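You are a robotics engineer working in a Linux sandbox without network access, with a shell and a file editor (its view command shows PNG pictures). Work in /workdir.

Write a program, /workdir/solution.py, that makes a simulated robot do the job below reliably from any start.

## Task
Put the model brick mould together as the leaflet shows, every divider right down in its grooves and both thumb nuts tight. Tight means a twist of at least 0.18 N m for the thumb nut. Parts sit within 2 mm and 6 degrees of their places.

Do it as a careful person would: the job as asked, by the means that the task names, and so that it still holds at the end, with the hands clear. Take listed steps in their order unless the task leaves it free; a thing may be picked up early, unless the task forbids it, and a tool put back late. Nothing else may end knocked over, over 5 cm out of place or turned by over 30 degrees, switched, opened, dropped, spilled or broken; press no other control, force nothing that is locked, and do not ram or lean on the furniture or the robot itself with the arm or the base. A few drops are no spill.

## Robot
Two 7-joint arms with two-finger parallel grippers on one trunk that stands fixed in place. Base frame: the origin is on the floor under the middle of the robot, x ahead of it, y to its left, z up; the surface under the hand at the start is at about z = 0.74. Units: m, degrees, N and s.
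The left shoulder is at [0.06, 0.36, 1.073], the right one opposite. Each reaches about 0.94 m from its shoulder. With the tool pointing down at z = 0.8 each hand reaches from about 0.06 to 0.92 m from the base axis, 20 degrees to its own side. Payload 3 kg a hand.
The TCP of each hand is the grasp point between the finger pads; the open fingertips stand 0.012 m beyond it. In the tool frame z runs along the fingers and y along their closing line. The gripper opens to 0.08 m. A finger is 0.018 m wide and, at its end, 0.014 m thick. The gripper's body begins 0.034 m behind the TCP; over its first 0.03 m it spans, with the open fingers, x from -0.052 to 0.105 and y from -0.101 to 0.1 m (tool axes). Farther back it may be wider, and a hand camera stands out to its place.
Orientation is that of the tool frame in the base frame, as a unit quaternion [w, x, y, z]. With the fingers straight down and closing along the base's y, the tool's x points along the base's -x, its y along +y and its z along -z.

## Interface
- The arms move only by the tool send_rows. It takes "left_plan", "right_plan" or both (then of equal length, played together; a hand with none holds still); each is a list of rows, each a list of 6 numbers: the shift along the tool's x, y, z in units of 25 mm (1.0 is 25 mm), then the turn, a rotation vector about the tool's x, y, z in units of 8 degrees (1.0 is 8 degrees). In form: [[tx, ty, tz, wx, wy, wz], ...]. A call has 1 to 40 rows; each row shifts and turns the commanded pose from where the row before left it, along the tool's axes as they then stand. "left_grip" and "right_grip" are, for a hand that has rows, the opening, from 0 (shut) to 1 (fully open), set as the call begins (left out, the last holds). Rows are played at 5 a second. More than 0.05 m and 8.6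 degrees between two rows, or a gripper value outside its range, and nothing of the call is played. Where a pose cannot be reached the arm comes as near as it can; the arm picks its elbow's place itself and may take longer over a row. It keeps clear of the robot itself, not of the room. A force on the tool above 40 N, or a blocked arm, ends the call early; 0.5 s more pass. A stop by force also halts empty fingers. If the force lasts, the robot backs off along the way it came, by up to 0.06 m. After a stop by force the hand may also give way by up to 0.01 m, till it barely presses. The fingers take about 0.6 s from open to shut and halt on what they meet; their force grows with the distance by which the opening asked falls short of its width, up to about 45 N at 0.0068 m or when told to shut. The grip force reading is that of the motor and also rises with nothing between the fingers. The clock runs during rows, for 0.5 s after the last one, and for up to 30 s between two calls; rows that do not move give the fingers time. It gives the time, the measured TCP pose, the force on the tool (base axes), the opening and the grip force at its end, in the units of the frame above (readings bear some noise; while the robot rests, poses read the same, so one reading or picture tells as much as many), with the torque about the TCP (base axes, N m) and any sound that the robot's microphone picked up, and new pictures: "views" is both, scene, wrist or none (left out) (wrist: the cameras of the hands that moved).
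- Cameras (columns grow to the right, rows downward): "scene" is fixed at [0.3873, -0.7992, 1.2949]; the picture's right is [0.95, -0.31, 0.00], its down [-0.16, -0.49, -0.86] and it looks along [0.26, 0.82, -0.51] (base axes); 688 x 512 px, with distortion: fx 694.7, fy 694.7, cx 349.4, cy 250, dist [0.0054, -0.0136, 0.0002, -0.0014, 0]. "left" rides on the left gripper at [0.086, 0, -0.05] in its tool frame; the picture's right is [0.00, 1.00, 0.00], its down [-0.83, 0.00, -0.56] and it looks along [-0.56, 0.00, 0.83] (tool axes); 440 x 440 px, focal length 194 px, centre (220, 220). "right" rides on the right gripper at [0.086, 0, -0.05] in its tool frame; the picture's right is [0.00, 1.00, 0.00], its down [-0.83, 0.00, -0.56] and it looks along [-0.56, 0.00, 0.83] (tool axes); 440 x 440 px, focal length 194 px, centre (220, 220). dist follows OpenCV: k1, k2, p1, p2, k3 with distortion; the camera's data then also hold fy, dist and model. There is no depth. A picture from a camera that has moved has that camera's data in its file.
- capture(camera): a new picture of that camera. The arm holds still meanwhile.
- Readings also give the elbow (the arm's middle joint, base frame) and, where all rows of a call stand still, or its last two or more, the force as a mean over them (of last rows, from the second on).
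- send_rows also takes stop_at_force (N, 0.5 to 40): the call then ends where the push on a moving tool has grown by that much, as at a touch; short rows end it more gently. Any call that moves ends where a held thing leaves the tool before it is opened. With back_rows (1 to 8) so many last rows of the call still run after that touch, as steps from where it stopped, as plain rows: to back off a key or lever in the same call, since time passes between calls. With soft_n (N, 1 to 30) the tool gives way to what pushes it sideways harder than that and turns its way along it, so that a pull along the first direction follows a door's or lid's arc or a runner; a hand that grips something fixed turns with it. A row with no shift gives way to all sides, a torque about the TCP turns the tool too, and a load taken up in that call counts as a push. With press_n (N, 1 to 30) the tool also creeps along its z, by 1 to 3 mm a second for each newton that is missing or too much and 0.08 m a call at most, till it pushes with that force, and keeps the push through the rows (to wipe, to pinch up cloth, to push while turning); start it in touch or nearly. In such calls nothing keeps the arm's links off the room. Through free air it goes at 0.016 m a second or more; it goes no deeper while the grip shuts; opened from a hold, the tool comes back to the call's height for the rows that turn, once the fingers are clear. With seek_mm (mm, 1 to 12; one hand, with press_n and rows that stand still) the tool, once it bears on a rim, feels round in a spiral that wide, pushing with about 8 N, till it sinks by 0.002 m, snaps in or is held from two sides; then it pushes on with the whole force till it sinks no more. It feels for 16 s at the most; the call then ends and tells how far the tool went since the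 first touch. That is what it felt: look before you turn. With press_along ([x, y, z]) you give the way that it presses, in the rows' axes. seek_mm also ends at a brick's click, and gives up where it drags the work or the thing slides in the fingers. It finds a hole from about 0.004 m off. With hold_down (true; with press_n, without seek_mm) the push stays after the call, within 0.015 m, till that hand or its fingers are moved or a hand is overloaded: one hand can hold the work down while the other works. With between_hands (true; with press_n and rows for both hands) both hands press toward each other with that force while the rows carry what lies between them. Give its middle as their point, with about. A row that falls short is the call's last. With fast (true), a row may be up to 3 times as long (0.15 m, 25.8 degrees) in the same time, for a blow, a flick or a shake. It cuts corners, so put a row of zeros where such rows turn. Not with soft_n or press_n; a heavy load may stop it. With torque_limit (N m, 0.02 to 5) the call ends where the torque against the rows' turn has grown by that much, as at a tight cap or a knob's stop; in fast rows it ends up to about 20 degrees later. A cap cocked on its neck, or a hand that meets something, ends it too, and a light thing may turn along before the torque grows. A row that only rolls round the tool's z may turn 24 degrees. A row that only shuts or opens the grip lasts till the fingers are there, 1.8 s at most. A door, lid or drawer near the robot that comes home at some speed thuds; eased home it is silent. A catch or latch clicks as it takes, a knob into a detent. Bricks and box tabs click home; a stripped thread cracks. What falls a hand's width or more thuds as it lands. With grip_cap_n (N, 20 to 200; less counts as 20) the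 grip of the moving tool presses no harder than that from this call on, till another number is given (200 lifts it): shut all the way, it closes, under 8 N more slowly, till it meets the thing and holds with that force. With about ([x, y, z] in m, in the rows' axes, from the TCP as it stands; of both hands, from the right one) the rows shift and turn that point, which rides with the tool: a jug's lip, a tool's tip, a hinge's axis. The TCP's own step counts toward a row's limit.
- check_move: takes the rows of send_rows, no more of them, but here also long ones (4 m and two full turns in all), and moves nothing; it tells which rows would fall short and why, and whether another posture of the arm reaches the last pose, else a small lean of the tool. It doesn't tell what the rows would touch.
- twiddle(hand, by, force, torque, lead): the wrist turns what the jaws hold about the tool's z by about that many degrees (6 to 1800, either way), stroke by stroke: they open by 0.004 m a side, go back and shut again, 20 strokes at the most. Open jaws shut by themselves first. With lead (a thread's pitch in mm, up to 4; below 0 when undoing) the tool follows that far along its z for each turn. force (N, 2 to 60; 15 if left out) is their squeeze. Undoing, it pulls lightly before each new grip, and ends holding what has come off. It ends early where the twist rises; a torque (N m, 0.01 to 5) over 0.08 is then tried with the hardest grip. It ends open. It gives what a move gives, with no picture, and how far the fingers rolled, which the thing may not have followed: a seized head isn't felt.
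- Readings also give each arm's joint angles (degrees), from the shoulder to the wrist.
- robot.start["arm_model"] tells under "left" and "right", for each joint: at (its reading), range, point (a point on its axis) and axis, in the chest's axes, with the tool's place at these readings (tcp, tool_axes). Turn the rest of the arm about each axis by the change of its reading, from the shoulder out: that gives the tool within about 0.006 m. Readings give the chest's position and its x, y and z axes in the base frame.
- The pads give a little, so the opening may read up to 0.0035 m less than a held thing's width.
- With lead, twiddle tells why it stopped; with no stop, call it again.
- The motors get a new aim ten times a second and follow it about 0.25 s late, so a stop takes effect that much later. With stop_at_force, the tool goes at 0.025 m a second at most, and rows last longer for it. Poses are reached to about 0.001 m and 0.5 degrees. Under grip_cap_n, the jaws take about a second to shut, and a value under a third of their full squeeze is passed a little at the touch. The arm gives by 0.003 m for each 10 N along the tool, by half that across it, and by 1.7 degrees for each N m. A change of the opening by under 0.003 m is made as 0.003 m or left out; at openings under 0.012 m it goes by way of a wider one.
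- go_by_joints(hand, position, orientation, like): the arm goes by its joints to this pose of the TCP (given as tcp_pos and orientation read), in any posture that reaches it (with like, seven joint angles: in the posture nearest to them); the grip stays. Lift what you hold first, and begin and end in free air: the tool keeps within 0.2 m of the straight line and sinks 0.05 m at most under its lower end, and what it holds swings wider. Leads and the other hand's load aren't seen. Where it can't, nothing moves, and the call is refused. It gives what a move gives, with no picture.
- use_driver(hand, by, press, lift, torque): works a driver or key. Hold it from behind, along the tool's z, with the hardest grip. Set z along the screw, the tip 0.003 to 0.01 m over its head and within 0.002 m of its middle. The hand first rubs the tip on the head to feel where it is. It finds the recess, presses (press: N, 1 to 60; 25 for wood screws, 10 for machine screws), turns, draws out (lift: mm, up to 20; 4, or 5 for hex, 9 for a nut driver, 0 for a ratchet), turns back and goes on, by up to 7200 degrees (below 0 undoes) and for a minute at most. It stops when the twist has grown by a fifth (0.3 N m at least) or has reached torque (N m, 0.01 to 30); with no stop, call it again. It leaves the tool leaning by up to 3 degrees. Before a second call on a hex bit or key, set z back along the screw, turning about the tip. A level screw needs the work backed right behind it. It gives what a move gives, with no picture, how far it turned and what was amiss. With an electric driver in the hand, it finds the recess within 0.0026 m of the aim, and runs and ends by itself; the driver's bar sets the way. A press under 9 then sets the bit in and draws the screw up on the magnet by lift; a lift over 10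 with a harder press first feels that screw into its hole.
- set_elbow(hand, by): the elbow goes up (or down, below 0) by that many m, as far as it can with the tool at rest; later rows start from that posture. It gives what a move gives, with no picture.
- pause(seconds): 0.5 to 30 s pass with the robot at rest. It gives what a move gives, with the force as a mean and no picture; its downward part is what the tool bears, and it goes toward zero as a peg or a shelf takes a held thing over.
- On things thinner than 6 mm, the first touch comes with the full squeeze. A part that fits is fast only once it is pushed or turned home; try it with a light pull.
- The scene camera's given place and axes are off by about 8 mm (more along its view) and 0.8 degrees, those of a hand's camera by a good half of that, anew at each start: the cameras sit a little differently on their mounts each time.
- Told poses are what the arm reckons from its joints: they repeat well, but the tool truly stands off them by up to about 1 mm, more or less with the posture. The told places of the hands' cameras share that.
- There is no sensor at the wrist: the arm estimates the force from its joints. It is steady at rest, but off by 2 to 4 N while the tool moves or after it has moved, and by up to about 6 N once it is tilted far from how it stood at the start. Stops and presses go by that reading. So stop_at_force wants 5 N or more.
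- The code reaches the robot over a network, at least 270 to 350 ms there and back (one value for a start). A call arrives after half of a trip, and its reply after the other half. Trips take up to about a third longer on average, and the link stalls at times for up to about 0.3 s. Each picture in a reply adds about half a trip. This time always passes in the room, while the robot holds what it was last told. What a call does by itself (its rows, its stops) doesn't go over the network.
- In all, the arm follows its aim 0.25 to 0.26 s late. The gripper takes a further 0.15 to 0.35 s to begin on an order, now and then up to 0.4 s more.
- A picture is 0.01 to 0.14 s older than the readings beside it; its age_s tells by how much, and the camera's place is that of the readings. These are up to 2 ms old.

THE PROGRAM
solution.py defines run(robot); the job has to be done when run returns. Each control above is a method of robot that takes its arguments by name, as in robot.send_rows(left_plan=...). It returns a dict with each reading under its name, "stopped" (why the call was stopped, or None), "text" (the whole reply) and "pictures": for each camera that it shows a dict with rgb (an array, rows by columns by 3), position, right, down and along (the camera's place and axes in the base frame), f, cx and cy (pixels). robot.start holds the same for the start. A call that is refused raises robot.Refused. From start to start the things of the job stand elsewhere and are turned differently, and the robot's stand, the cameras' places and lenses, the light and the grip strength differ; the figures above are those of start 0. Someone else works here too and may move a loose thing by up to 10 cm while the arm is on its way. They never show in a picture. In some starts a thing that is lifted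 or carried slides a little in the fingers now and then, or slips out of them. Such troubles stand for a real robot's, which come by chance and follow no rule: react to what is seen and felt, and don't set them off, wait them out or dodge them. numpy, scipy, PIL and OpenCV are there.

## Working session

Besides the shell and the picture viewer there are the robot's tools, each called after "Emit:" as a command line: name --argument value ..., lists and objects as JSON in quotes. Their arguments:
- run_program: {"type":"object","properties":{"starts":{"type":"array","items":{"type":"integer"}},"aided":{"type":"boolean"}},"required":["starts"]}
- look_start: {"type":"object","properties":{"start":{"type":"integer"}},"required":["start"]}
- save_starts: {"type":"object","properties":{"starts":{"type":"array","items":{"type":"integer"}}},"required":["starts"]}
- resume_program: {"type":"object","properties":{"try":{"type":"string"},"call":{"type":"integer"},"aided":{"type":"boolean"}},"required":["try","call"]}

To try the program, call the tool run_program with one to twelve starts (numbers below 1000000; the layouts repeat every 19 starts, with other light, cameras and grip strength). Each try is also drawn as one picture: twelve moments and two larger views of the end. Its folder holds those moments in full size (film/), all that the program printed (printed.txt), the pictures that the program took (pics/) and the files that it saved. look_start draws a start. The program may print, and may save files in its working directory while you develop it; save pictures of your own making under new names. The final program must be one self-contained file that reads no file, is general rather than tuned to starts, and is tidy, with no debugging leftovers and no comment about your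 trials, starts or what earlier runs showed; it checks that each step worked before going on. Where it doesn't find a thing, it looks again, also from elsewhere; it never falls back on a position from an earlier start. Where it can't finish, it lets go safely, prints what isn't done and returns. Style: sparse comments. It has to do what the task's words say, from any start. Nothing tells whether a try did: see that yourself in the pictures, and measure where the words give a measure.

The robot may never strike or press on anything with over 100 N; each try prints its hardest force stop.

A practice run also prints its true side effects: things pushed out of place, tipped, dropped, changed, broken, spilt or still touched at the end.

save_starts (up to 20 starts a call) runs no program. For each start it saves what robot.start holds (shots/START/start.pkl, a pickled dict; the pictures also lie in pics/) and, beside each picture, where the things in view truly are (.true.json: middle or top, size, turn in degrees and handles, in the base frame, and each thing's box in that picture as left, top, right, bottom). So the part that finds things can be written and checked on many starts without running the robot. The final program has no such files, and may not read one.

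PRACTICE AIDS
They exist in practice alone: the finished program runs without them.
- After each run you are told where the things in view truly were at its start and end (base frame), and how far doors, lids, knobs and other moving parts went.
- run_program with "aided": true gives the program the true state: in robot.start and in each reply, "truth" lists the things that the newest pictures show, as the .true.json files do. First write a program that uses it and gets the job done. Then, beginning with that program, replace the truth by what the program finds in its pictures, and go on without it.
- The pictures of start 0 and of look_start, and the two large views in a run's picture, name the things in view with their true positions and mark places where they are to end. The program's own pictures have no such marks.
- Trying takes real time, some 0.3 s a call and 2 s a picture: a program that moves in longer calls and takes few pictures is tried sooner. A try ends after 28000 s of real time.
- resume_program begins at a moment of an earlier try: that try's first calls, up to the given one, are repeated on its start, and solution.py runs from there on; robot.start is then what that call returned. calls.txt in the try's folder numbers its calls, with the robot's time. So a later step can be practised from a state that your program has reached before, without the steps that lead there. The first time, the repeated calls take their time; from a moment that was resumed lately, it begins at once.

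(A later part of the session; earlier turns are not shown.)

Emit:
run_program --starts '[0,3,5,6,7,9,10,12,14,15,16,18]' --aided true

```text
start 0: the program ran to its end; ended at 384 s after 206 calls; force stops 0; side effects: none; picture: runs/008_start0/film.png
truly, at the start (base frame, m): mould plate middle [0.695, 0.023, 0.768], turned -115.0 degrees; slotted spine middle [0.775, 0.305, 0.764], turned -98.0 degrees; mould divider middle [0.579, 0.391, 0.769], turned -98.0 degrees; mould divider middle [0.564, 0.272, 0.769], turned -98.0 degrees; mould divider middle [0.644, 0.383, 0.769], turned -98.0 degrees; mould divider middle [0.628, 0.264, 0.769], turned -98.0 degrees; mould divider middle [0.701, 0.315, 0.769], turned -98.0 degrees; side rail middle [0.749, -0.264, 0.762], turned -92.0 degrees; clamp bar middle [0.636, -0.171, 0.752], turned -92.0 degrees; side rail middle [0.814, -0.266, 0.762], turned -92.0 degrees; clamp bar middle [0.635, -0.231, 0.752], turned -92.0 degrees; thumb nut middle [0.598, -0.295, 0.761], turned -92.0 degrees; thumb nut middle [0.656, -0.346, 0.761], turned -92.0 degrees; clamp parts board middle [0.709, -0.263, 0.744], turned -92.0 degrees; divider parts board middle [0.681, 0.318, 0.75], turned -98.0 degrees
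truly, at the end (base frame, m): mould plate middle [0.695, 0.023, 0.768], turned -115.0 degrees; slotted spine middle [0.776, 0.305, 0.764], turned -98.0 degrees; mould divider middle [0.702, 0.314, 0.769], turned -97.0 degrees; side rail middle [0.749, -0.265, 0.762], turned -92.0 degrees; clamp bar middle [0.636, -0.17, 0.752], turned -92.0 degrees; side rail middle [0.822, -0.266, 0.762], turned -92.0 degrees; clamp bar middle [0.635, -0.23, 0.752], turned -92.0 degrees; thumb nut middle [0.598, -0.294, 0.761], turned -92.0 degrees; thumb nut middle [0.657, -0.344, 0.761], turned -92.0 degrees; divider parts board middle [0.681, 0.317, 0.75], turned -97.0 degrees; clamp parts board middle [0.709, -0.263, 0.744], turned -92.0 degrees

start 3: the program ran to its end; ended at 399 s after 206 calls; force stops 0; side effects: none; picture: runs/008_start3/film.png
truly, at the start (base frame, m): mould plate middle [0.66, 0.075, 0.768], turned -110.0 degrees; slotted spine middle [0.79, 0.36, 0.764], turned -89.0 degrees; mould divider middle [0.584, 0.416, 0.769], turned -89.0 degrees; mould divider middle [0.586, 0.296, 0.769], turned -89.0 degrees; mould divider middle [0.649, 0.417, 0.769], turned -89.0 degrees; mould divider middle [0.651, 0.297, 0.769], turned -89.0 degrees; mould divider middle [0.715, 0.358, 0.769], turned -89.0 degrees; side rail middle [0.755, -0.237, 0.762], turned -91.0 degrees; clamp bar middle [0.642, -0.145, 0.752], turned -91.0 degrees; side rail middle [0.82, -0.238, 0.762], turned -91.0 degrees; clamp bar middle [0.641, -0.205, 0.752], turned -91.0 degrees; thumb nut middle [0.605, -0.269, 0.761], turned -91.0 degrees; thumb nut middle [0.664, -0.32, 0.761], turned -91.0 degrees; divider parts board middle [0.695, 0.358,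 0.75], turned -89.0 degrees; clamp parts board middle [0.715, -0.236, 0.744], turned -91.0 degrees
truly, at the end (base frame, m): mould plate middle [0.66, 0.075, 0.768], turned -110.0 degrees; slotted spine middle [0.789, 0.36, 0.764], turned -89.0 degrees; mould divider middle [0.583, 0.417, 0.769], turned -89.0 degrees; mould divider middle [0.587, 0.296, 0.769], turned -89.0 degrees; mould divider middle [0.648, 0.417, 0.769], turned -89.0 degrees; mould divider middle [0.65, 0.297, 0.769], turned -89.0 degrees; mould divider middle [0.715, 0.358, 0.769], turned -89.0 degrees; side rail middle [0.756, -0.237, 0.762], turned -91.0 degrees; clamp bar middle [0.642, -0.145, 0.752], turned -91.0 degrees; side rail middle [0.828, -0.238, 0.762], turned -91.0 degrees; clamp bar middle [0.642, -0.204, 0.752], turned -91.0 degrees; thumb nut middle [0.605, -0.269, 0.761], turned -91.0 degrees; thumb nut middle [0.663, -0.32, 0.761], turned -91.0 degrees; divider parts board middle [0.695, 0.358, 0.75], turned -89.0 degrees; clamp parts board middle [0.715, -0.236, 0.744], turned -91.0 degrees

start 5: the program ran to its end; ended at 390 s after 198 calls; force stops 0; side effects: none; picture: runs/008_start5/film.png
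truly, at the start (base frame, m): mould plate middle [0.67, -0.028, 0.768], turned -100.0 degrees; slotted spine middle [0.808, 0.264, 0.764], turned -88.0 degrees; mould divider middle [0.602, 0.319, 0.769], turned -88.0 degrees; mould divider middle [0.605, 0.199, 0.769], turned -88.0 degrees; mould divider middle [0.667, 0.32, 0.769], turned -88.0 degrees; mould divider middle [0.67, 0.2, 0.769], turned -88.0 degrees; mould divider middle [0.733, 0.262, 0.769], turned -88.0 degrees; side rail middle [0.75, -0.32, 0.762], turned -90.0 degrees; clamp bar middle [0.635, -0.23, 0.752], turned -90.0 degrees; side rail middle [0.815, -0.32, 0.762], turned -90.0 degrees; clamp bar middle [0.635, -0.29, 0.752], turned -90.0 degrees; thumb nut middle [0.6, -0.355, 0.761], turned -90.0 degrees; thumb nut middle [0.66, -0.405, 0.761], turned -90.0 degrees; clamp parts board middle [0.71, -0.32, 0.744], turned -90.0 degrees; divider parts board middle [0.714, 0.262, 0.75], turned -88.0 degrees
truly, at the end (base frame, m): mould plate middle [0.67, -0.028, 0.768], turned -100.0 degrees; slotted spine middle [0.808, 0.266, 0.764], turned -88.0 degrees; mould divider middle [0.603, 0.32, 0.769], turned -88.0 degrees; mould divider middle [0.606, 0.2, 0.769], turned -88.0 degrees; mould divider middle [0.668, 0.32, 0.769], turned -88.0 degrees; mould divider middle [0.67, 0.201, 0.769], turned -88.0 degrees; mould divider middle [0.734, 0.263, 0.769], turned -88.0 degrees; side rail middle [0.748, -0.32, 0.762], turned -90.0 degrees; clamp bar middle [0.634, -0.23, 0.752], turned -90.0 degrees; side rail middle [0.82, -0.32, 0.762], turned -90.0 degrees; clamp bar middle [0.635, -0.291, 0.752], turned -90.0 degrees; thumb nut middle [0.598, -0.356, 0.761], turned -90.0 degrees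; thumb nut middle [0.6, -0.393, 0.761], turned -90.0 degrees; clamp parts board middle [0.71, -0.32, 0.744], turned -90.0 degrees; divider parts board middle [0.713, 0.263, 0.75], turned -88.0 degrees

start 6: the program ran to its end; ended at 389 s after 206 calls; force stops 1, the hardest at 40 N; side effects: none; picture: runs/008_start6/film.png
truly, at the start (base frame, m): mould plate middle [0.67, 0.072, 0.768], turned -70.0 degrees; slotted spine middle [0.795, 0.347, 0.764], turned -89.0 degrees; mould divider middle [0.589, 0.405, 0.769], turned -89.0 degrees; mould divider middle [0.591, 0.285, 0.769], turned -89.0 degrees; mould divider middle [0.654, 0.406, 0.769], turned -89.0 degrees; mould divider middle [0.656, 0.286, 0.769], turned -89.0 degrees; mould divider middle [0.72, 0.347, 0.769], turned -89.0 degrees; side rail middle [0.75, -0.22, 0.762], turned -90.0 degrees; clamp bar middle [0.635, -0.13, 0.752], turned -90.0 degrees; side rail middle [0.815, -0.22, 0.762], turned -90.0 degrees; clamp bar middle [0.635, -0.19, 0.752], turned -90.0 degrees; thumb nut middle [0.6, -0.255, 0.761], turned -90.0 degrees; thumb nut middle [0.66, -0.305, 0.761], turned -90.0 degrees; divider parts board middle [0.7, 0.346, 0.75], turned -89.0 degrees; clamp parts board middle [0.71, -0.22, 0.744], turned -90.0 degrees
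truly, at the end (base frame, m): mould plate middle [0.67, 0.072, 0.768], turned -70.0 degrees; slotted spine middle [0.796, 0.347, 0.764], turned -89.0 degrees; mould divider middle [0.589, 0.406, 0.769], turned -89.0 degrees; mould divider middle [0.591, 0.286, 0.769], turned -89.0 degrees; mould divider middle [0.655, 0.407, 0.769], turned -89.0 degrees; mould divider middle [0.656, 0.286, 0.769], turned -89.0 degrees; mould divider middle [0.719, 0.348, 0.769], turned -89.0 degrees; side rail middle [0.749, -0.221, 0.762], turned -90.0 degrees; clamp bar middle [0.633, -0.129, 0.752], turned -90.0 degrees; side rail middle [0.819, -0.222, 0.762], turned -90.0 degrees; clamp bar middle [0.633, -0.19, 0.752], turned -90.0 degrees; thumb nut middle [0.6, -0.254, 0.761], turned -90.0 degrees; thumb nut middle [0.658, -0.305, 0.761], turned -90.0 degrees; divider parts board middle [0.7, 0.347, 0.75], turned -89.0 degrees; clamp parts board middle [0.71, -0.22, 0.744], turned -90.0 degrees

start 7: the program ran to its end; ended at 409 s after 206 calls; force stops 0; side effects: none; picture: runs/008_start7/film.png
truly, at the start (base frame, m): mould plate middle [0.666, -0.028, 0.768], turned -77.0 degrees; slotted spine middle [0.773, 0.258, 0.764], turned -93.0 degrees; mould divider middle [0.572, 0.328, 0.769], turned -93.0 degrees; mould divider middle [0.566, 0.208, 0.769], turned -93.0 degrees; mould divider middle [0.636, 0.325, 0.769], turned -93.0 degrees; mould divider middle [0.631, 0.205, 0.769], turned -93.0 degrees; mould divider middle [0.698, 0.262, 0.769], turned -93.0 degrees; side rail middle [0.755, -0.336, 0.762], turned -91.0 degrees; clamp bar middle [0.642, -0.244, 0.752], turned -91.0 degrees; side rail middle [0.82, -0.337,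 0.762], turned -91.0 degrees; clamp bar middle [0.641, -0.304, 0.752], turned -91.0 degrees; thumb nut middle [0.605, -0.368, 0.761], turned -91.0 degrees; thumb nut middle [0.664, -0.419, 0.761], turned -91.0 degrees; clamp parts board middle [0.715, -0.335, 0.744], turned -91.0 degrees; divider parts board middle [0.678, 0.263, 0.75], turned -93.0 degrees
truly, at the end (base frame, m): mould plate middle [0.666, -0.028, 0.768], turned -77.0 degrees; slotted spine middle [0.773, 0.259, 0.764], turned -93.0 degrees; mould divider middle [0.572, 0.328, 0.769], turned -93.0 degrees; mould divider middle [0.565, 0.208, 0.769], turned -93.0 degrees; mould divider middle [0.635, 0.326, 0.769], turned -92.0 degrees; mould divider middle [0.63, 0.206, 0.769], turned -93.0 degrees; mould divider middle [0.697, 0.261, 0.769], turned -93.0 degrees; side rail middle [0.754, -0.336, 0.762], turned -91.0 degrees; clamp bar middle [0.641, -0.243, 0.752], turned -91.0 degrees; side rail middle [0.826, -0.337, 0.762], turned -91.0 degrees; clamp bar middle [0.639, -0.303, 0.752], turned -91.0 degrees; thumb nut middle [0.604, -0.367, 0.761], turned -96.0 degrees; thumb nut middle [0.663, -0.418, 0.761], turned -86.0 degrees; divider parts board middle [0.678, 0.263, 0.75], turned -93.0 degrees; clamp parts board middle [0.715, -0.335, 0.744], turned -91.0 degrees

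start 9: the program ran to its end; ended at 381 s after 206 calls; force stops 0; side effects: none; picture: runs/008_start9/film.png
truly, at the start (base frame, m): mould plate middle [0.689, 0.1, 0.768], turned -100.0 degrees; slotted spine middle [0.794, 0.392, 0.764], turned -92.0 degrees; mould divider middle [0.591, 0.459, 0.769], turned -92.0 degrees; mould divider middle [0.587, 0.339, 0.769], turned -92.0 degrees; mould divider middle [0.656, 0.457, 0.769], turned -92.0 degrees; mould divider middle [0.652, 0.337, 0.769], turned -92.0 degrees; mould divider middle [0.719, 0.395, 0.769], turned -92.0 degrees; side rail middle [0.754, -0.169, 0.762], turned -90.0 degrees; clamp bar middle [0.64, -0.078, 0.752], turned -90.0 degrees; side rail middle [0.819, -0.17, 0.762], turned -90.0 degrees; clamp bar middle [0.639, -0.138, 0.752], turned -90.0 degrees; thumb nut middle [0.604, -0.203, 0.761], turned -90.0 degrees; thumb nut middle [0.663, -0.253, 0.761], turned -90.0 degrees; clamp parts board middle [0.714, -0.169, 0.744], turned -90.0 degrees; divider parts board middle [0.699, 0.395, 0.75], turned -92.0 degrees
truly, at the end (base frame, m): mould plate middle [0.689, 0.1, 0.768], turned -100.0 degrees; slotted spine middle [0.793, 0.392, 0.764], turned -92.0 degrees; mould divider middle [0.59, 0.458, 0.769], turned -92.0 degrees; mould divider middle [0.587, 0.339, 0.769], turned -92.0 degrees; mould divider middle [0.655, 0.458, 0.769], turned -92.0 degrees; mould divider middle [0.652, 0.338, 0.769], turned -92.0 degrees; mould divider middle [0.718, 0.396, 0.769], turned -92.0 degrees; side rail middle [0.754, -0.169, 0.762], turned -90.0 degrees; clamp bar middle [0.639, -0.078, 0.752], turned -90.0 degrees; side rail middle [0.825, -0.169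, 0.762], turned -90.0 degrees; clamp bar middle [0.638, -0.139, 0.752], turned -90.0 degrees; thumb nut middle [0.603, -0.203, 0.761], turned -90.0 degrees; thumb nut middle [0.661, -0.254, 0.761], turned -91.0 degrees; divider parts board middle [0.699, 0.395, 0.75], turned -92.0 degrees; clamp parts board middle [0.714, -0.169, 0.744], turned -90.0 degrees

start 10: the program ran to its end; ended at 404 s after 206 calls; force stops 0; side effects: none; picture: runs/008_start10/film.png
truly, at the start (base frame, m): mould plate middle [0.678, 0.101, 0.768], turned -101.0 degrees; slotted spine middle [0.786, 0.38, 0.764], turned -98.0 degrees; mould divider middle [0.591, 0.468, 0.769], turned -98.0 degrees; mould divider middle [0.574, 0.349, 0.769], turned -98.0 degrees; mould divider middle [0.655, 0.459, 0.769], turned -98.0 degrees; mould divider middle [0.639, 0.34, 0.769], turned -98.0 degrees; mould divider middle [0.711, 0.391, 0.769], turned -98.0 degrees; side rail middle [0.747, -0.175, 0.762], turned -85.0 degrees; clamp bar middle [0.626, -0.095, 0.752], turned -85.0 degrees; side rail middle [0.812, -0.17, 0.762], turned -85.0 degrees; clamp bar middle [0.63, -0.154, 0.752], turned -85.0 degrees; thumb nut middle [0.601, -0.222, 0.761], turned -85.0 degrees; thumb nut middle [0.664, -0.267, 0.761], turned -85.0 degrees; divider parts board middle [0.692, 0.393, 0.75], turned -98.0 degrees; clamp parts board middle [0.708, -0.178, 0.744], turned -85.0 degrees
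truly, at the end (base frame, m): mould plate middle [0.678, 0.101, 0.768], turned -101.0 degrees; slotted spine middle [0.785, 0.378, 0.764], turned -98.0 degrees; mould divider middle [0.591, 0.467, 0.769], turned -98.0 degrees; mould divider middle [0.575, 0.347, 0.769], turned -98.0 degrees; mould divider middle [0.655, 0.457, 0.769], turned -98.0 degrees; mould divider middle [0.639, 0.338, 0.769], turned -97.0 degrees; mould divider middle [0.71, 0.39, 0.769], turned -98.0 degrees; side rail middle [0.748, -0.175, 0.762], turned -85.0 degrees; clamp bar middle [0.626, -0.094, 0.752], turned -85.0 degrees; side rail middle [0.819, -0.169, 0.762], turned -85.0 degrees; clamp bar middle [0.63, -0.154, 0.752], turned -86.0 degrees; thumb nut middle [0.6, -0.222, 0.761], turned -86.0 degrees; thumb nut middle [0.663, -0.267, 0.761], turned -86.0 degrees; divider parts board middle [0.691, 0.392, 0.75], turned -98.0 degrees; clamp parts board middle [0.708, -0.178, 0.744], turned -85.0 degrees

start 12: the program ran to its end; ended at 394 s after 208 calls; force stops 0; side effects: none; picture: runs/008_start12/film.png
truly, at the start (base frame, m): mould plate middle [0.669, 0.084, 0.768], turned -92.0 degrees; slotted spine middle [0.803, 0.357, 0.764], turned -88.0 degrees; mould divider middle [0.596, 0.411, 0.769], turned -88.0 degrees; mould divider middle [0.6, 0.291, 0.769], turned -88.0 degrees; mould divider middle [0.661, 0.413, 0.769], turned -88.0 degrees; mould divider middle [0.665, 0.293, 0.769], turned -88.0 degrees; mould divider middle [0.728, 0.355, 0.769], turned -88.0 degrees; side rail middle [0.747, -0.199, 0.762], turned -86.0 degrees; clamp bar middle [0.626, -0.118, 0.752], turned -86.0 degrees; side rail middle [0.812, -0.194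, 0.762], turned -86.0 degrees; clamp bar middle [0.63, -0.178, 0.752], turned -86.0 degrees; thumb nut middle [0.6, -0.245, 0.761], turned -86.0 degrees; thumb nut middle [0.663, -0.29, 0.761], turned -86.0 degrees; clamp parts board middle [0.707, -0.202, 0.744], turned -86.0 degrees; divider parts board middle [0.708, 0.354, 0.75], turned -88.0 degrees
truly, at the end (base frame, m): mould plate middle [0.669, 0.084, 0.768], turned -92.0 degrees; slotted spine middle [0.801, 0.358, 0.764], turned -88.0 degrees; mould divider middle [0.596, 0.412, 0.769], turned -88.0 degrees; mould divider middle [0.599, 0.291, 0.769], turned -88.0 degrees; mould divider middle [0.659, 0.412, 0.769], turned -88.0 degrees; mould divider middle [0.664, 0.293, 0.769], turned -88.0 degrees; mould divider middle [0.726, 0.355, 0.769], turned -88.0 degrees; side rail middle [0.747, -0.2, 0.762], turned -86.0 degrees; clamp bar middle [0.673, -0.126, 0.752], turned -84.0 degrees; side rail middle [0.819, -0.194, 0.762], turned -86.0 degrees; clamp bar middle [0.63, -0.178, 0.752], turned -86.0 degrees; thumb nut middle [0.599, -0.245, 0.761], turned -86.0 degrees; thumb nut middle [0.664, -0.29, 0.761], turned -86.0 degrees; divider parts board middle [0.707, 0.354, 0.75], turned -88.0 degrees; clamp parts board middle [0.707, -0.202, 0.744], turned -86.0 degrees

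start 14: the program ran to its end; ended at 384 s after 205 calls; force stops 0; side effects: none; picture: runs/008_start14/film.png
truly, at the start (base frame, m): mould plate middle [0.656, 0.068, 0.768], turned -113.0 degrees; slotted spine middle [0.786, 0.356, 0.764], turned -93.0 degrees; mould divider middle [0.585, 0.428, 0.769], turned -93.0 degrees; mould divider middle [0.578, 0.308, 0.769], turned -93.0 degrees; mould divider middle [0.65, 0.424, 0.769], turned -93.0 degrees; mould divider middle [0.643, 0.304, 0.769], turned -93.0 degrees; mould divider middle [0.712, 0.36, 0.769], turned -93.0 degrees; side rail middle [0.75, -0.22, 0.762], turned -90.0 degrees; clamp bar middle [0.635, -0.13, 0.752], turned -90.0 degrees; side rail middle [0.815, -0.22, 0.762], turned -90.0 degrees; clamp bar middle [0.635, -0.19, 0.752], turned -90.0 degrees; thumb nut middle [0.6, -0.255, 0.761], turned -90.0 degrees; thumb nut middle [0.66, -0.305, 0.761], turned -90.0 degrees; clamp parts board middle [0.71, -0.22, 0.744], turned -90.0 degrees; divider parts board middle [0.692, 0.361, 0.75], turned -93.0 degrees
truly, at the end (base frame, m): mould plate middle [0.656, 0.068, 0.768], turned -113.0 degrees; slotted spine middle [0.786, 0.355, 0.764], turned -93.0 degrees; mould divider middle [0.585, 0.427, 0.769], turned -93.0 degrees; mould divider middle [0.577, 0.307, 0.769], turned -93.0 degrees; mould divider middle [0.649, 0.424, 0.769], turned -93.0 degrees; mould divider middle [0.643, 0.304, 0.769], turned -93.0 degrees; mould divider middle [0.711, 0.36, 0.769], turned -93.0 degrees; side rail middle [0.75, -0.22, 0.762], turned -90.0 degrees; clamp bar middle [0.636, -0.129, 0.752], turned -90.0 degrees; side rail middle [0.822, -0.219, 0.762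], turned -90.0 degrees; clamp bar middle [0.635, -0.19, 0.752], turned -90.0 degrees; thumb nut middle [0.599, -0.256, 0.761], turned -91.0 degrees; thumb nut middle [0.661, -0.306, 0.761], turned -90.0 degrees; divider parts board middle [0.692, 0.361, 0.75], turned -93.0 degrees; clamp parts board middle [0.71, -0.22, 0.744], turned -90.0 degrees

start 15: the program ran to its end; ended at 391 s after 206 calls; force stops 0; side effects: none; picture: runs/008_start15/film.png
truly, at the start (base frame, m): mould plate middle [0.663, 0.055, 0.768], turned -78.0 degrees; slotted spine middle [0.81, 0.363, 0.764], turned -91.0 degrees; mould divider middle [0.606, 0.427, 0.769], turned -91.0 degrees; mould divider middle [0.604, 0.307, 0.769], turned -91.0 degrees; mould divider middle [0.671, 0.426, 0.769], turned -91.0 degrees; mould divider middle [0.669, 0.306, 0.769], turned -91.0 degrees; mould divider middle [0.735, 0.365, 0.769], turned -91.0 degrees; side rail middle [0.752, -0.223, 0.762], turned -91.0 degrees; clamp bar middle [0.639, -0.131, 0.752], turned -91.0 degrees; side rail middle [0.817, -0.225, 0.762], turned -91.0 degrees; clamp bar middle [0.638, -0.191, 0.752], turned -91.0 degrees; thumb nut middle [0.601, -0.255, 0.761], turned -91.0 degrees; thumb nut middle [0.66, -0.306, 0.761], turned -91.0 degrees; clamp parts board middle [0.712, -0.222, 0.744], turned -91.0 degrees; divider parts board middle [0.715, 0.365, 0.75], turned -91.0 degrees
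truly, at the end (base frame, m): mould plate middle [0.663, 0.055, 0.768], turned -78.0 degrees; slotted spine middle [0.809, 0.364, 0.764], turned -91.0 degrees; mould divider middle [0.605, 0.427, 0.769], turned -91.0 degrees; mould divider middle [0.602, 0.306, 0.769], turned -91.0 degrees; mould divider middle [0.67, 0.425, 0.769], turned -91.0 degrees; mould divider middle [0.667, 0.305, 0.769], turned -91.0 degrees; mould divider middle [0.734, 0.365, 0.769], turned -91.0 degrees; side rail middle [0.752, -0.224, 0.762], turned -91.0 degrees; clamp bar middle [0.635, 0.021, 0.762], turned -86.0 degrees; side rail middle [0.836, -0.227, 0.754], turned -91.0 degrees; clamp bar middle [0.639, -0.19, 0.752], turned -91.0 degrees; thumb nut middle [0.599, -0.255, 0.761], turned -91.0 degrees; thumb nut middle [0.659, -0.307, 0.761], turned -91.0 degrees; divider parts board middle [0.714, 0.365, 0.75], turned -91.0 degrees; clamp parts board middle [0.712, -0.222, 0.744], turned -91.0 degrees

start 16: the program ran to its end; ended at 386 s after 205 calls; force stops 0; side effects: none; picture: runs/008_start16/film.png
truly, at the start (base frame, m): mould plate middle [0.674, 0.108, 0.768], turned -75.0 degrees; slotted spine middle [0.802, 0.395, 0.764], turned -95.0 degrees; mould divider middle [0.603, 0.473, 0.769], turned -95.0 degrees; mould divider middle [0.592, 0.354, 0.769], turned -95.0 degrees; mould divider middle [0.668, 0.467, 0.769], turned -95.0 degrees; mould divider middle [0.657, 0.348, 0.769], turned -95.0 degrees; mould divider middle [0.727, 0.402, 0.769], turned -95.0 degrees; side rail middle [0.75, -0.17, 0.762], turned -90.0 degrees; clamp bar middle [0.635, -0.08, 0.752], turned -90.0 degrees; side rail middle [0.815, -0.17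, 0.762], turned -90.0 degrees; clamp bar middle [0.635, -0.14, 0.752], turned -90.0 degrees; thumb nut middle [0.6, -0.205, 0.761], turned -90.0 degrees; thumb nut middle [0.66, -0.255, 0.761], turned -90.0 degrees; divider parts board middle [0.707, 0.403, 0.75], turned -95.0 degrees; clamp parts board middle [0.71, -0.17, 0.744], turned -90.0 degrees
truly, at the end (base frame, m): mould plate middle [0.674, 0.108, 0.768], turned -75.0 degrees; slotted spine middle [0.801, 0.396, 0.764], turned -95.0 degrees; mould divider middle [0.602, 0.473, 0.769], turned -95.0 degrees; mould divider middle [0.591, 0.354, 0.769], turned -95.0 degrees; mould divider middle [0.667, 0.467, 0.769], turned -95.0 degrees; mould divider middle [0.656, 0.349, 0.769], turned -95.0 degrees; mould divider middle [0.726, 0.402, 0.769], turned -95.0 degrees; side rail middle [0.749, -0.17, 0.762], turned -90.0 degrees; clamp bar middle [0.636, -0.079, 0.752], turned -90.0 degrees; side rail middle [0.838, -0.17, 0.754], turned -90.0 degrees; clamp bar middle [0.637, -0.14, 0.752], turned -90.0 degrees; thumb nut middle [0.601, -0.205, 0.761], turned -89.0 degrees; thumb nut middle [0.66, -0.254, 0.761], turned -89.0 degrees; divider parts board middle [0.707, 0.404, 0.75], turned -95.0 degrees; clamp parts board middle [0.71, -0.17, 0.744], turned -90.0 degrees

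start 18: the program ran to its end; ended at 382 s after 206 calls; force stops 0; side effects: none; picture: runs/008_start18/film.png
truly, at the start (base frame, m): mould plate middle [0.672, 0.149, 0.768], turned -93.0 degrees; slotted spine middle [0.775, 0.443, 0.764], turned -90.0 degrees; mould divider middle [0.57, 0.505, 0.769], turned -90.0 degrees; mould divider middle [0.569, 0.385, 0.769], turned -90.0 degrees; mould divider middle [0.635, 0.504, 0.769], turned -90.0 degrees; mould divider middle [0.634, 0.384, 0.769], turned -90.0 degrees; mould divider middle [0.7, 0.444, 0.769], turned -90.0 degrees; side rail middle [0.75, -0.12, 0.762], turned -90.0 degrees; clamp bar middle [0.635, -0.03, 0.752], turned -90.0 degrees; side rail middle [0.815, -0.12, 0.762], turned -90.0 degrees; clamp bar middle [0.635, -0.09, 0.752], turned -90.0 degrees; thumb nut middle [0.6, -0.155, 0.761], turned -90.0 degrees; thumb nut middle [0.66, -0.205, 0.761], turned -90.0 degrees; clamp parts board middle [0.71, -0.12, 0.744], turned -90.0 degrees; divider parts board middle [0.68, 0.444, 0.75], turned -90.0 degrees
truly, at the end (base frame, m): mould plate middle [0.672, 0.149, 0.768], turned -93.0 degrees; slotted spine middle [0.776, 0.444, 0.764], turned -90.0 degrees; mould divider middle [0.57, 0.506, 0.769], turned -90.0 degrees; mould divider middle [0.569, 0.386, 0.769], turned -90.0 degrees; mould divider middle [0.635, 0.505, 0.769], turned -90.0 degrees; mould divider middle [0.634, 0.386, 0.769], turned -90.0 degrees; mould divider middle [0.7, 0.445, 0.769], turned -90.0 degrees; side rail middle [0.749, -0.121, 0.762], turned -90.0 degrees; clamp bar middle [0.633, -0.03, 0.752], turned -90.0 degrees; side rail middle [0.82, -0.12, 0.762], turned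 -90.0 degrees; clamp bar middle [0.634, -0.09, 0.752], turned -90.0 degrees; thumb nut middle [0.599, -0.155, 0.761], turned -90.0 degrees; thumb nut middle [0.661, -0.203, 0.761], turned -91.0 degrees; divider parts board middle [0.68, 0.444, 0.75], turned -90.0 degrees; clamp parts board middle [0.71, -0.12, 0.744], turned -90.0 degrees
```

```bash
cd /workdir; for d in runs/008_*; do echo $d; cat $d/dbg.txt | cut -c1-220 | sed 's/  */ /g'; done | head -230
```

```text
runs/008_start0
slotted spine gap 3.6 [-0.3 -0.8 -0. ] 0 3.4 [-0.9 -0.9 -0.3] 1 3.4
mould divider gap 19.2 [ 0.7 -0.8 0.7] 1 19.2 [ 0.6 -0.9 -0.2] 1 19.2
mould divider gap 19.2 [-0.3 0. 0.5] 1 19.2 [-0.2 0.2 0.4] 1 19.2
mould divider gap 19.2 [-0.3 0.4 -0.4] 0 19.2 [-0.3 0.3 0.4] 0 19.2
mould divider gap 19.2 [0.4 0.4 0.1] 1 19.2 [ 0.9 -0.4 -0.6] 1 19.2
mould divider gap 19.2 [ 0.2 0.2 -0.1] 0 19.2 [ 0.3 -0.2 -0.8] 0 19.2
side rail gap 11.5 [ 0.2 0.1 -0.2] 1 11.5 [0. 0.3 0.4] 1 11.5
side rail gap 11.7 [ 0.1 -3. -0.2] 11 11.700000000000001 [ 0.5 -2.7 3.9] 1 11.5
clamp bar gap 73.1 [-0.6 -0. 0.7] 0 73.1 [-0.5 0.8 0. ] 0 73.1
clamp bar gap 73.1 [-0. -0.4 0.6] 0 73.1 [-0.4 -0.3 0.3] 0 73.1
thumb nut gap 25.3 [-0.5 0.8 0.2] 0 25.3 [-0. 1.7 0.7] 1 25.3
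thumb nut gap 25.3 [-0.2 0.8 0.4] 0 25.3 [-0.1 1.1 0. ] 0 25.3
runs/008_start10
slotted spine gap 3.8 [0.1 0.1 0.4] 0 3.8 [-0.3 0.9 0.7] 0 3.8
mould divider gap 19.4 [ 0.1 -0.7 -0. ] 1 19.400000000000002 [ 0.1 -1.2 -0.1] 1 19.400000000000002
mould divider gap 19.4 [ 0.9 -1.3 0.1] 0 19.400000000000002 [ 1.2 -1.8 0.8] 1 19.400000000000002
mould divider gap 19.4 [-0.6 -1.3 0.4] 1 19.400000000000002 [ 0.1 -1.8 -0.6] 0 19.400000000000002
mould divider gap 19.4 [-0.1 -1.2 -0.3] 0 19.400000000000002 [ 0.7 -1.9 -0.6] 0 19.400000000000002
mould divider gap 19.4 [ 0.6 -1.4 0.5] 0 19.400000000000002 [ 1. -1.5 0.2] 0 19.400000000000002
side rail gap 11.6 [-0.8 0. 0.6] 0 11.6 [-0.6 0.2 -0.1] 0 11.6
side rail gap 11.9 [-0.3 -3.2 -1. ] 10 11.9 [ 0.4 -2.7 -1.1] 1 11.9
clamp bar gap 73.2 [-0.4 -0.1 0.2] 0 73.2 [-0.6 -0.9 0.3] 1 73.2
clamp bar gap 73.2 [0.2 0. 0.6] 0 73.2 [ 0.4 -0.1 0.4] 0 73.2
thumb nut gap 25.7 [ 0.9 -0.3 0.6] 0 25.7 [1.1 0.1 0.1] 0 25.7
thumb nut gap 25.7 [-0.5 -0.7 -0.2] 0 25.7 [-0.7 -0. -0.1] 0 25.7
runs/008_start12
slotted spine gap 3.5 [ 0.2 -1.6 0.4] 1 3.5 [ 0.2 -1. -0.5] 0 3.5
mould divider gap 19.1 [ 0.7 0.2 -0.4] 0 19.099999999999998 [1. 0.1 0.1] 0 19.099999999999998
mould divider gap 19.1 [ 1.2 -0.3 0.5] 0 19.099999999999998 [ 1.6 0.2 -0.1] 1 19.099999999999998
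mould divider gap 19.1 [ 1.2 -0.1 -0.5] 0 19.099999999999998 [ 1. 0.2 -0.6] 0 19.099999999999998
mould divider gap 19.1 [ 0.4 -0.3 0.1] 0 19.099999999999998 [ 0.6 -0.5 0.5] 0 19.099999999999998
mould divider gap 19.1 [ 1.5 0.3 -0.2] 0 19.099999999999998 [ 1.8 -0. -0. ] 0 19.099999999999998
side rail gap 11.7 [ 0.2 -0.6 -0.5] 0 11.700000000000001 [-0.2 -0.3 0.1] 0 11.700000000000001
side rail gap 11.7 [-0. -3. 0.3] 9 11.700000000000001 [-0.2 -2.4 0.8] 1 11.700000000000001
clamp bar MOVED [47. -9. 0.] -84.0 0
clamp bar gap 72.9 [-0.1 0.1 -0.1] 0 72.9 [-0.1 -0.3 -0.6] 1 72.9
clamp bar gap 72.9 [-0.1 -0.8 0.1] 0 72.9 [ 0.2 -0.2 -0.8] 0 72.9
thumb nut gap 25.7 [ 0. -0.6 0.5] 0 25.7 [ 0.7 -0.5 -0.1] 1 25.7
thumb nut gap 25.7 [-0.3 -0.1 0.1] 0 25.7 [ 0.2 -0.3 -0.3] 0 25.7
runs/008_start14
slotted spine DROP? up stopped in row 4 (left hand): the held thing left the tool; the comman [-0.6 -0.6 77.4] 0.0
 lies {'name': 'slotted spine', 'centre': [0.786, 0.355, 0.764], 'size': [0.169, 0.004, 0.029], 'yaw': -93.0, 'tilt': 0, 'foot_top_z': [0.75, 0.779]}
mould divider gap 19.4 [ 0.1 -0.6 -0.4] 0 19.400000000000002 [ 0.2 -0.4 0.2] 0 19.400000000000002
mould divider gap 19.4 [ 0. -0.9 0.1] 0 19.400000000000002 [-0.7 -1.1 0. ] 1 19.400000000000002
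mould divider gap 19.4 [ 0.1 -0.6 0.4] 1 19.400000000000002 [ 0.8 -0.2 0.2] 1 19.400000000000002
mould divider gap 19.4 [-0.4 -0.9 0.7] 0 19.400000000000002 [ 0.4 -1. 0.6] 0 19.400000000000002
mould divider gap 19.4 [ 0.6 -0.5 0.1] 0 19.400000000000002 [ 0.2 -0.4 0.1] 0 19.400000000000002
side rail gap 11.6 [-1. -0.7 -0. ] 0 11.6 [-0.7 -0.5 -0.1] 0 11.6
side rail gap 11.6 [-1.1 -2.6 -0.2] 10 11.6 [-0.6 -3.4 -0.1] 0 11.6
clamp bar gap 73.1 [ 0.2 -0.2 1.5] 0 73.1 [ 0.2 -0.1 1.2] 0 73.1
clamp bar gap 73.1 [-0.2 -0.7 1.2] 0 73.1 [-0.5 -0.2 3.3] 1 73.1
thumb nut gap 25.5 [-0.4 -0.6 -0.6] 0 25.5 [-0. -1.2 -0.1] 0 25.5
thumb nut gap 25.5 [-0.5 -1. 0.2] 1 25.5 [-0.4 -0.6 0.3] 1 25.5
runs/008_start15
slotted spine gap 3.6 [-0.5 0.6 1.6] 0 3.6 [-1.2 1.5 1.5] 0 3.6
mould divider gap 19.4 [ 0. -0.7 0.3] 1 19.400000000000002 [ 0.3 -1. 0.3] 1 19.400000000000002
mould divider gap 19.4 [ 0.1 -1. -0.4] 0 19.400000000000002 [ 0.6 -0.8 -0.7] 0 19.400000000000002
mould divider gap 19.4 [ 0.2 -0.7 -0.1] 1 19.400000000000002 [ 0.9 -0.4 -0.5] 1 19.400000000000002
mould divider gap 19.4 [ 1.4 -1. -0.8] 0 19.400000000000002 [ 1.3 -0.1 -0.7] 0 19.400000000000002
mould divider gap 19.4 [ 0.5 -0.9 0.3] 1 19.400000000000002 [ 1.3 -1.1 -0. ] 1 19.400000000000002
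side rail gap 11.8 [ 0.1 -0.9 -0.8] 0 11.799999999999999 [ 0.6 0.2 -0.6] 0 11.799999999999999
side rail DROP? up stopped in row 5 (right hand): the held thing left the tool; the comma [ 0.9 -0.9 86. ] 0.0
 lies {'name': 'side rail', 'centre': [0.836, -0.227, 0.754], 'size': [0.226, 0.012, 0.029], 'yaw': -91.0, 'tilt': 90, 'foot_top_z': [0.748, 0.76]}
clamp bar gap 73.2 [-0.9 -1.1 0. ] 0 73.2 [-1. -0.2 0. ] 0 73.2
clamp bar DROP? carry stopped in row 6 (right hand): the held thing left the tool; the comma [ -5.7 146.1 103.4] 0.0
 lies {'name': 'clamp bar', 'centre': [0.635, 0.021, 0.762], 'size': [0.018, 0.074, 0.009], 'yaw': -86.0, 'tilt': 0, 'foot_top_z': [0.758, 0.767]}
thumb nut gap 25.5 [ 0.1 -0.4 0.3] 0 25.5 [ 0.9 -1. 0.5] 0 25.5
thumb nut gap 25.5 [ 0.7 -0.1 0. ] 0 25.5 [ 0.4 -0.8 0.1] 1 25.5
runs/008_start16
slotted spine gap 3.8 [-0. -1.2 0.3] 0 3.8 [-0.4 -1.3 0. ] 0 3.8
mould divider gap 19.3 [-0. -0.2 0.3] 0 19.3 [-0.5 0.1 0.1] 0 19.3
mould divider gap 19.3 [-0.4 -0.1 0.5] 0 19.3 [-0.9 0.3 0.2] 0 19.3
mould divider gap 19.3 [ 0.8 0.1 -0.2] 0 19.3 [ 0.2 -0.1 -0.5] 0 19.3
mould divider gap 19.3 [ 0.4 -0. 0.4] 0 19.3 [ 0.4 -0.1 -0.2] 0 19.3
mould divider gap 19.3 [-0.4 -0. -0.5] 0 19.3 [-1.1 -0.6 -0.8] 0 19.3
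side rail gap 11.5 [-0.2 -0.7 -0.6] 0 11.5 [-0.2 -0.5 0.3] 0 11.5
side rail DROP? up stopped in row 3 (right hand): the held thing left the tool; the comma [ 1.6 1.4 66.3] 0.0
 lies {'name': 'side rail', 'centre': [0.838, -0.17, 0.754], 'size': [0.226, 0.012, 0.029], 'yaw': -90.0, 'tilt': 90, 'foot_top_z': [0.748, 0.76]}
clamp bar gap 73.1 [-0.4 -0.3 -0.1] 0 73.1 [-0.7 -0.6 -0.2] 0 73.1
clamp bar gap 73.1 [-0.5 -0.9 1. ] 0 73.1 [-0.7 -1.2 1. ] 0 73.1
thumb nut gap 25.6 [ 0.1 0.7 -0.4] 0 25.6 [ 0.3 1. -0.8] 0 25.6
thumb nut gap 25.6 [-0.1 1. 0.5] 0 25.6 [0.3 1.5 0. ] 0 25.6
runs/008_start18
slotted spine gap 3.6 [0.9 0.1 0. ] 0 3.6 [0.5 0.9 0.1] 0 3.6
mould divider gap 19.2 [-1. 1.2 0.3] 1 19.2 [-0.3 1. -0.2] 1 19.2
mould divider gap 19.2 [0.2 1.1 0.3] 1 19.2 [ 0.1 0.8 -0.4] 1 19.2
mould divider gap 19.2 [-1. 0.8 0.3] 0 19.2 [-0.6 1.3 -0.3] 0 19.2
mould divider gap 19.2 [-0.5 0.9 -0.1] 0 19.2 [0.1 1.6 0.3] 1 19.2
mould divider gap 19.2 [0. 1. 0.8] 0 19.2 [0.7 1.1 0.8] 1 19.2
side rail gap 11.8 [0.3 0.9 0. ] 0 11.799999999999999 [0.5 1.3 0. ] 0 11.799999999999999
side rail gap 11.8 [-0.5 -1.6 -1.4] 10 11.799999999999999 [-0.3 -1.5 -1.2] 0 11.799999999999999
clamp bar gap 73.0 [0.8 0.8 0.8] 0 73.0 [1. 1.6 1. ] 0 73.0
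clamp bar gap 73.0 [-1.2 1.1 1. ] 0 73.0 [-0.1 1.6 0.8] 0 73.0
thumb nut gap 25.4 [ 0.3 0.9 -0.2] 0 25.4 [ 0.2 1.5 -0.7] 1 25.4
thumb nut gap 25.4 [-0.1 1.2 -0.8] 0 25.4 [-0.5 1. -0.8] 0 25.4
runs/008_start3
slotted spine gap 3.7 [-0.2 -0.5 0.1] 0 3.7 [-0.1 -0.7 0.6] 0 3.7
mould divider gap 19.3 [ 0.4 0.1 -0.2] 0 19.3 [-0. 1. -0.3] 1 19.3
mould divider gap 19.3 [ 0.2 1.1 -0.1] 1 19.3 [-0.6 0.6 0. ] 1 19.3
mould divider gap 19.3 [ 1. 0.2 -0.2] 0 19.3 [ 0.2 -0.3 0.3] 0 19.3
mould divider gap 19.3 [-0.6 0.6 -1. ] 0 19.3 [-0.4 -0.1 -0.6] 0 19.3
mould divider gap 19.3 [ 0.4 1. -0.9] 0 19.3 [-0.3 0.6 -0.5] 0 19.3
side rail gap 11.7 [-0.7 -0.6 0.4] 0 11.700000000000001 [-0.5 -0.2 0.9] 0 11.700000000000001
side rail gap 11.7 [-0.6 -3.8 1.2] 11 11.700000000000001 [-0.6 -3. 0.7] 1 11.700000000000001
clamp bar gap 73.2 [-0.2 -0.8 0.9] 0 73.2 [-0.2 -1. 0.1] 0 73.2
clamp bar gap 73.2 [-0.1 -0.1 -0.8] 0 73.2 [ 0.3 -0.9 -0.3] 0 73.2
thumb nut gap 25.6 [ 0.7 -1.1 0.5] 0 25.6 [ 0.6 -0.4 0.2] 0 25.6
thumb nut gap 25.6 [ 1.2 -1. -0.6] 0 25.6 [ 0.4 -0.3 -0.6] 0 25.6
runs/008_start5
slotted spine gap 3.4 [ 1.3 -0.2 -1. ] 1 3.4 [ 1.4 -0.9 -0.6] 0 3.4
mould divider gap 19.4 [ 0.1 0.4 -0.3] 0 19.400000000000002 [ 0.1 0.6 -0.5] 1 19.400000000000002
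mould divider gap 19.4 [ 0.4 0.6 -0.5] 0 19.400000000000002 [ 0.5 0.8 -0.2] 0 19.400000000000002
mould divider gap 19.4 [0.3 1. 0.5] 0 19.400000000000002 [0.4 0.1 0.3] 0 19.400000000000002
mould divider gap 19.4 [-0.1 0.6 0.3] 0 19.400000000000002 [0.1 0.7 0.7] 1 19.400000000000002
mould divider gap 19.4 [-0.4 1.1 -0.5] 0 19.400000000000002 [ 0.1 0. -1.1] 0 19.400000000000002
side rail gap 11.8 [-0.5 0.6 0. ] 0 11.799999999999999 [-0.9 0.7 0.6] 0 11.799999999999999
side rail gap 11.4 [-0.1 -1.6 0.3] 8 11.799999999999999 [-0.9 -1.3 0.1] 2 11.799999999999999
clamp bar gap 73.0 [-0.2 0.5 0.5] 0 73.0 [0.6 0.5 0.8] 0 73.0
clamp bar gap 73.0 [0.2 0.4 0.3] 0 73.0 [0.6 0.6 1. ] 0 73.0
thumb nut gap 25.5 [-0.2 -1.2 0.5] 0 25.5 [-0.5 -0.6 -0.5] 0 25.5
thumb nut MOVED [-60. 12. 0.] -90.0 0
thumb nut descent stopped in row 5 (right hand): the force on the tool changed by as much as was asked; the commanded pose now lies on the row's line, as far along as the tool got
runs/008_start6
slotted spine gap 3.5 [0.4 1.3 0.4] 0 3.5 [-0.3 1.2 0.5] 0 3.5
mould divider gap 19.2 [-0.1 1.2 -0.4] 0 19.2 [-0.3 1.1 -1. ] 0 19.2
mould divider gap 19.2 [ 0. 1.1 -0.3] 0 19.2 [ 0.6 0.4 -0.9] 0 19.2
mould divider gap 19.2 [-0.5 1.3 0.3] 1 19.2 [-0.8 0.5 0.3] 1 19.2
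mould divider gap 19.2 [ 0.8 1.1 -0.4] 0 19.2 [0.4 0.3 0. ] 0 19.2
mould divider gap 19.2 [-0.3 0.9 -0.7] 0 19.2 [ 0.5 1.2 -0.1] 0 19.2
side rail gap 11.5 [-0.2 2. 0.6] 1 11.5 [1. 1.7 0.5] 1 11.5
side rail gap 11.8 [ 0.7 -1.1 0.4] 8 11.799999999999999 [ 1.1 -0.7 0.7] 1 11.799999999999999
clamp bar gap 73.0 [0.1 1.4 1. ] 0 73.0 [-0.8 2. 1. ] 0 73.0
clamp bar gap 74.2 [ 0.4 1.8 105.8] 0 76.2 [161.3 7.1 73.7] 0 76.2
thumb nut gap 25.5 [-0.3 1.2 0.1] 0 25.5 [-0.7 0.8 0.3] 0 25.5
thumb nut gap 25.5 [-0.1 1. -0.5] 0 25.5 [0. 1.2 0.2] 0 25.5
runs/008_start7
slotted spine gap 3.7 [-0.4 1.1 -0.9] 0 3.7 [-0.4 0.9 -0.7] 0 3.7
mould divider gap 19.4 [-0. 0.6 -0.3] 0 19.400000000000002 [-0.2 0.9 -0.2] 0 19.400000000000002
mould divider gap 19.4 [ 0.7 1.3 -0.4] 1 19.400000000000002 [ 1.1 0.5 -0.1] 1 19.400000000000002
mould divider gap 19.4 [0.1 0.9 0.1] 0 19.400000000000002 [-0.1 0.3 0.3] 0 19.400000000000002
mould divider gap 19.4 [-0.9 1. -0.1] 0 19.400000000000002 [-0.7 0.8 -0.7] 0 19.400000000000002
mould divider gap 19.4 [0.6 1.2 0. ] 0 19.400000000000002 [ 0.8 0.8 -0.1] 1 19.400000000000002
side rail gap 11.5 [-0.6 1. 0.4] 0 11.5 [-0.5 0.7 0.5] 0 11.5
side rail gap 11.7 [-0.5 -2.1 -0.9] 10 11.700000000000001 [-0.5 -2. -0.8] 0 11.700000000000001
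clamp bar gap 73.1 [-0.1 1. 0.3] 0 73.1 [-0.7 1.1 -0.2] 0 73.1
clamp bar gap 73.1 [-0.4 1.1 0.4] 0 73.1 [-1.1 0.9 -0.1] 0 73.1
thumb nut gap 25.6 [0.2 1.2 0.7] 0 25.6 [1.1 0.6 0.6] 0 25.4
thumb nut gap 25.6 [0.1 0.8 0. ] 0 25.6 [0. 1.1 0.3] 0 25.6
runs/008_start9
slotted spine gap 3.8 [0.3 1. 0.1] 0 3.8 [-0. -0. -0.1] 1 3.8
mould divider gap 19.4 [ 0.3 0.4 -0.8] 0 19.400000000000002 [-0.3 0.3 -0.3] 0 19.400000000000002
mould divider gap 19.4 [ 0.2 1.1 -0.3] 0 19.400000000000002 [ 0.3 0.1 -0.1] 0 19.400000000000002
mould divider gap 19.4 [ 0.9 1.1 -0. ] 0 19.400000000000002 [ 0.8 0.2 -0.1] 0 19.400000000000002
mould divider gap 19.4 [ 0.9 1. -0.5] 0 19.400000000000002 [ 0.5 0.9 -0.3] 0 19.400000000000002
mould divider gap 19.4 [ 0. 0.3 -0. ] 0 19.400000000000002 [-0. 0.2 -0.8] 0 19.400000000000002
side rail gap 11.8 [ 0.1 0.4 -0.9] 0 11.799999999999999 [-0.1 0.5 0.1] 1 11.799999999999999
side rail gap 11.8 [-0. -2.1 -0.5] 9 11.799999999999999 [-0.5 -2.3 -0.4] 1 11.799999999999999
clamp bar gap 73.3 [ 1. 0.2 -0.1] 0 73.3 [1. 0.9 0.7] 0 73.3
clamp bar gap 73.3 [0.5 1. 0.5] 0 73.3 [0.2 0.3 0.6] 0 73.3
thumb nut gap 25.5 [-0.1 -0.6 0.2] 0 25.5 [-0.3 -1.1 -0.5] 0 25.5
thumb nut gap 25.8 [ 0.3 -0.6 -1.1] 0 25.8 [-0.3 -0.7 -0.6] 0 25.8
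```

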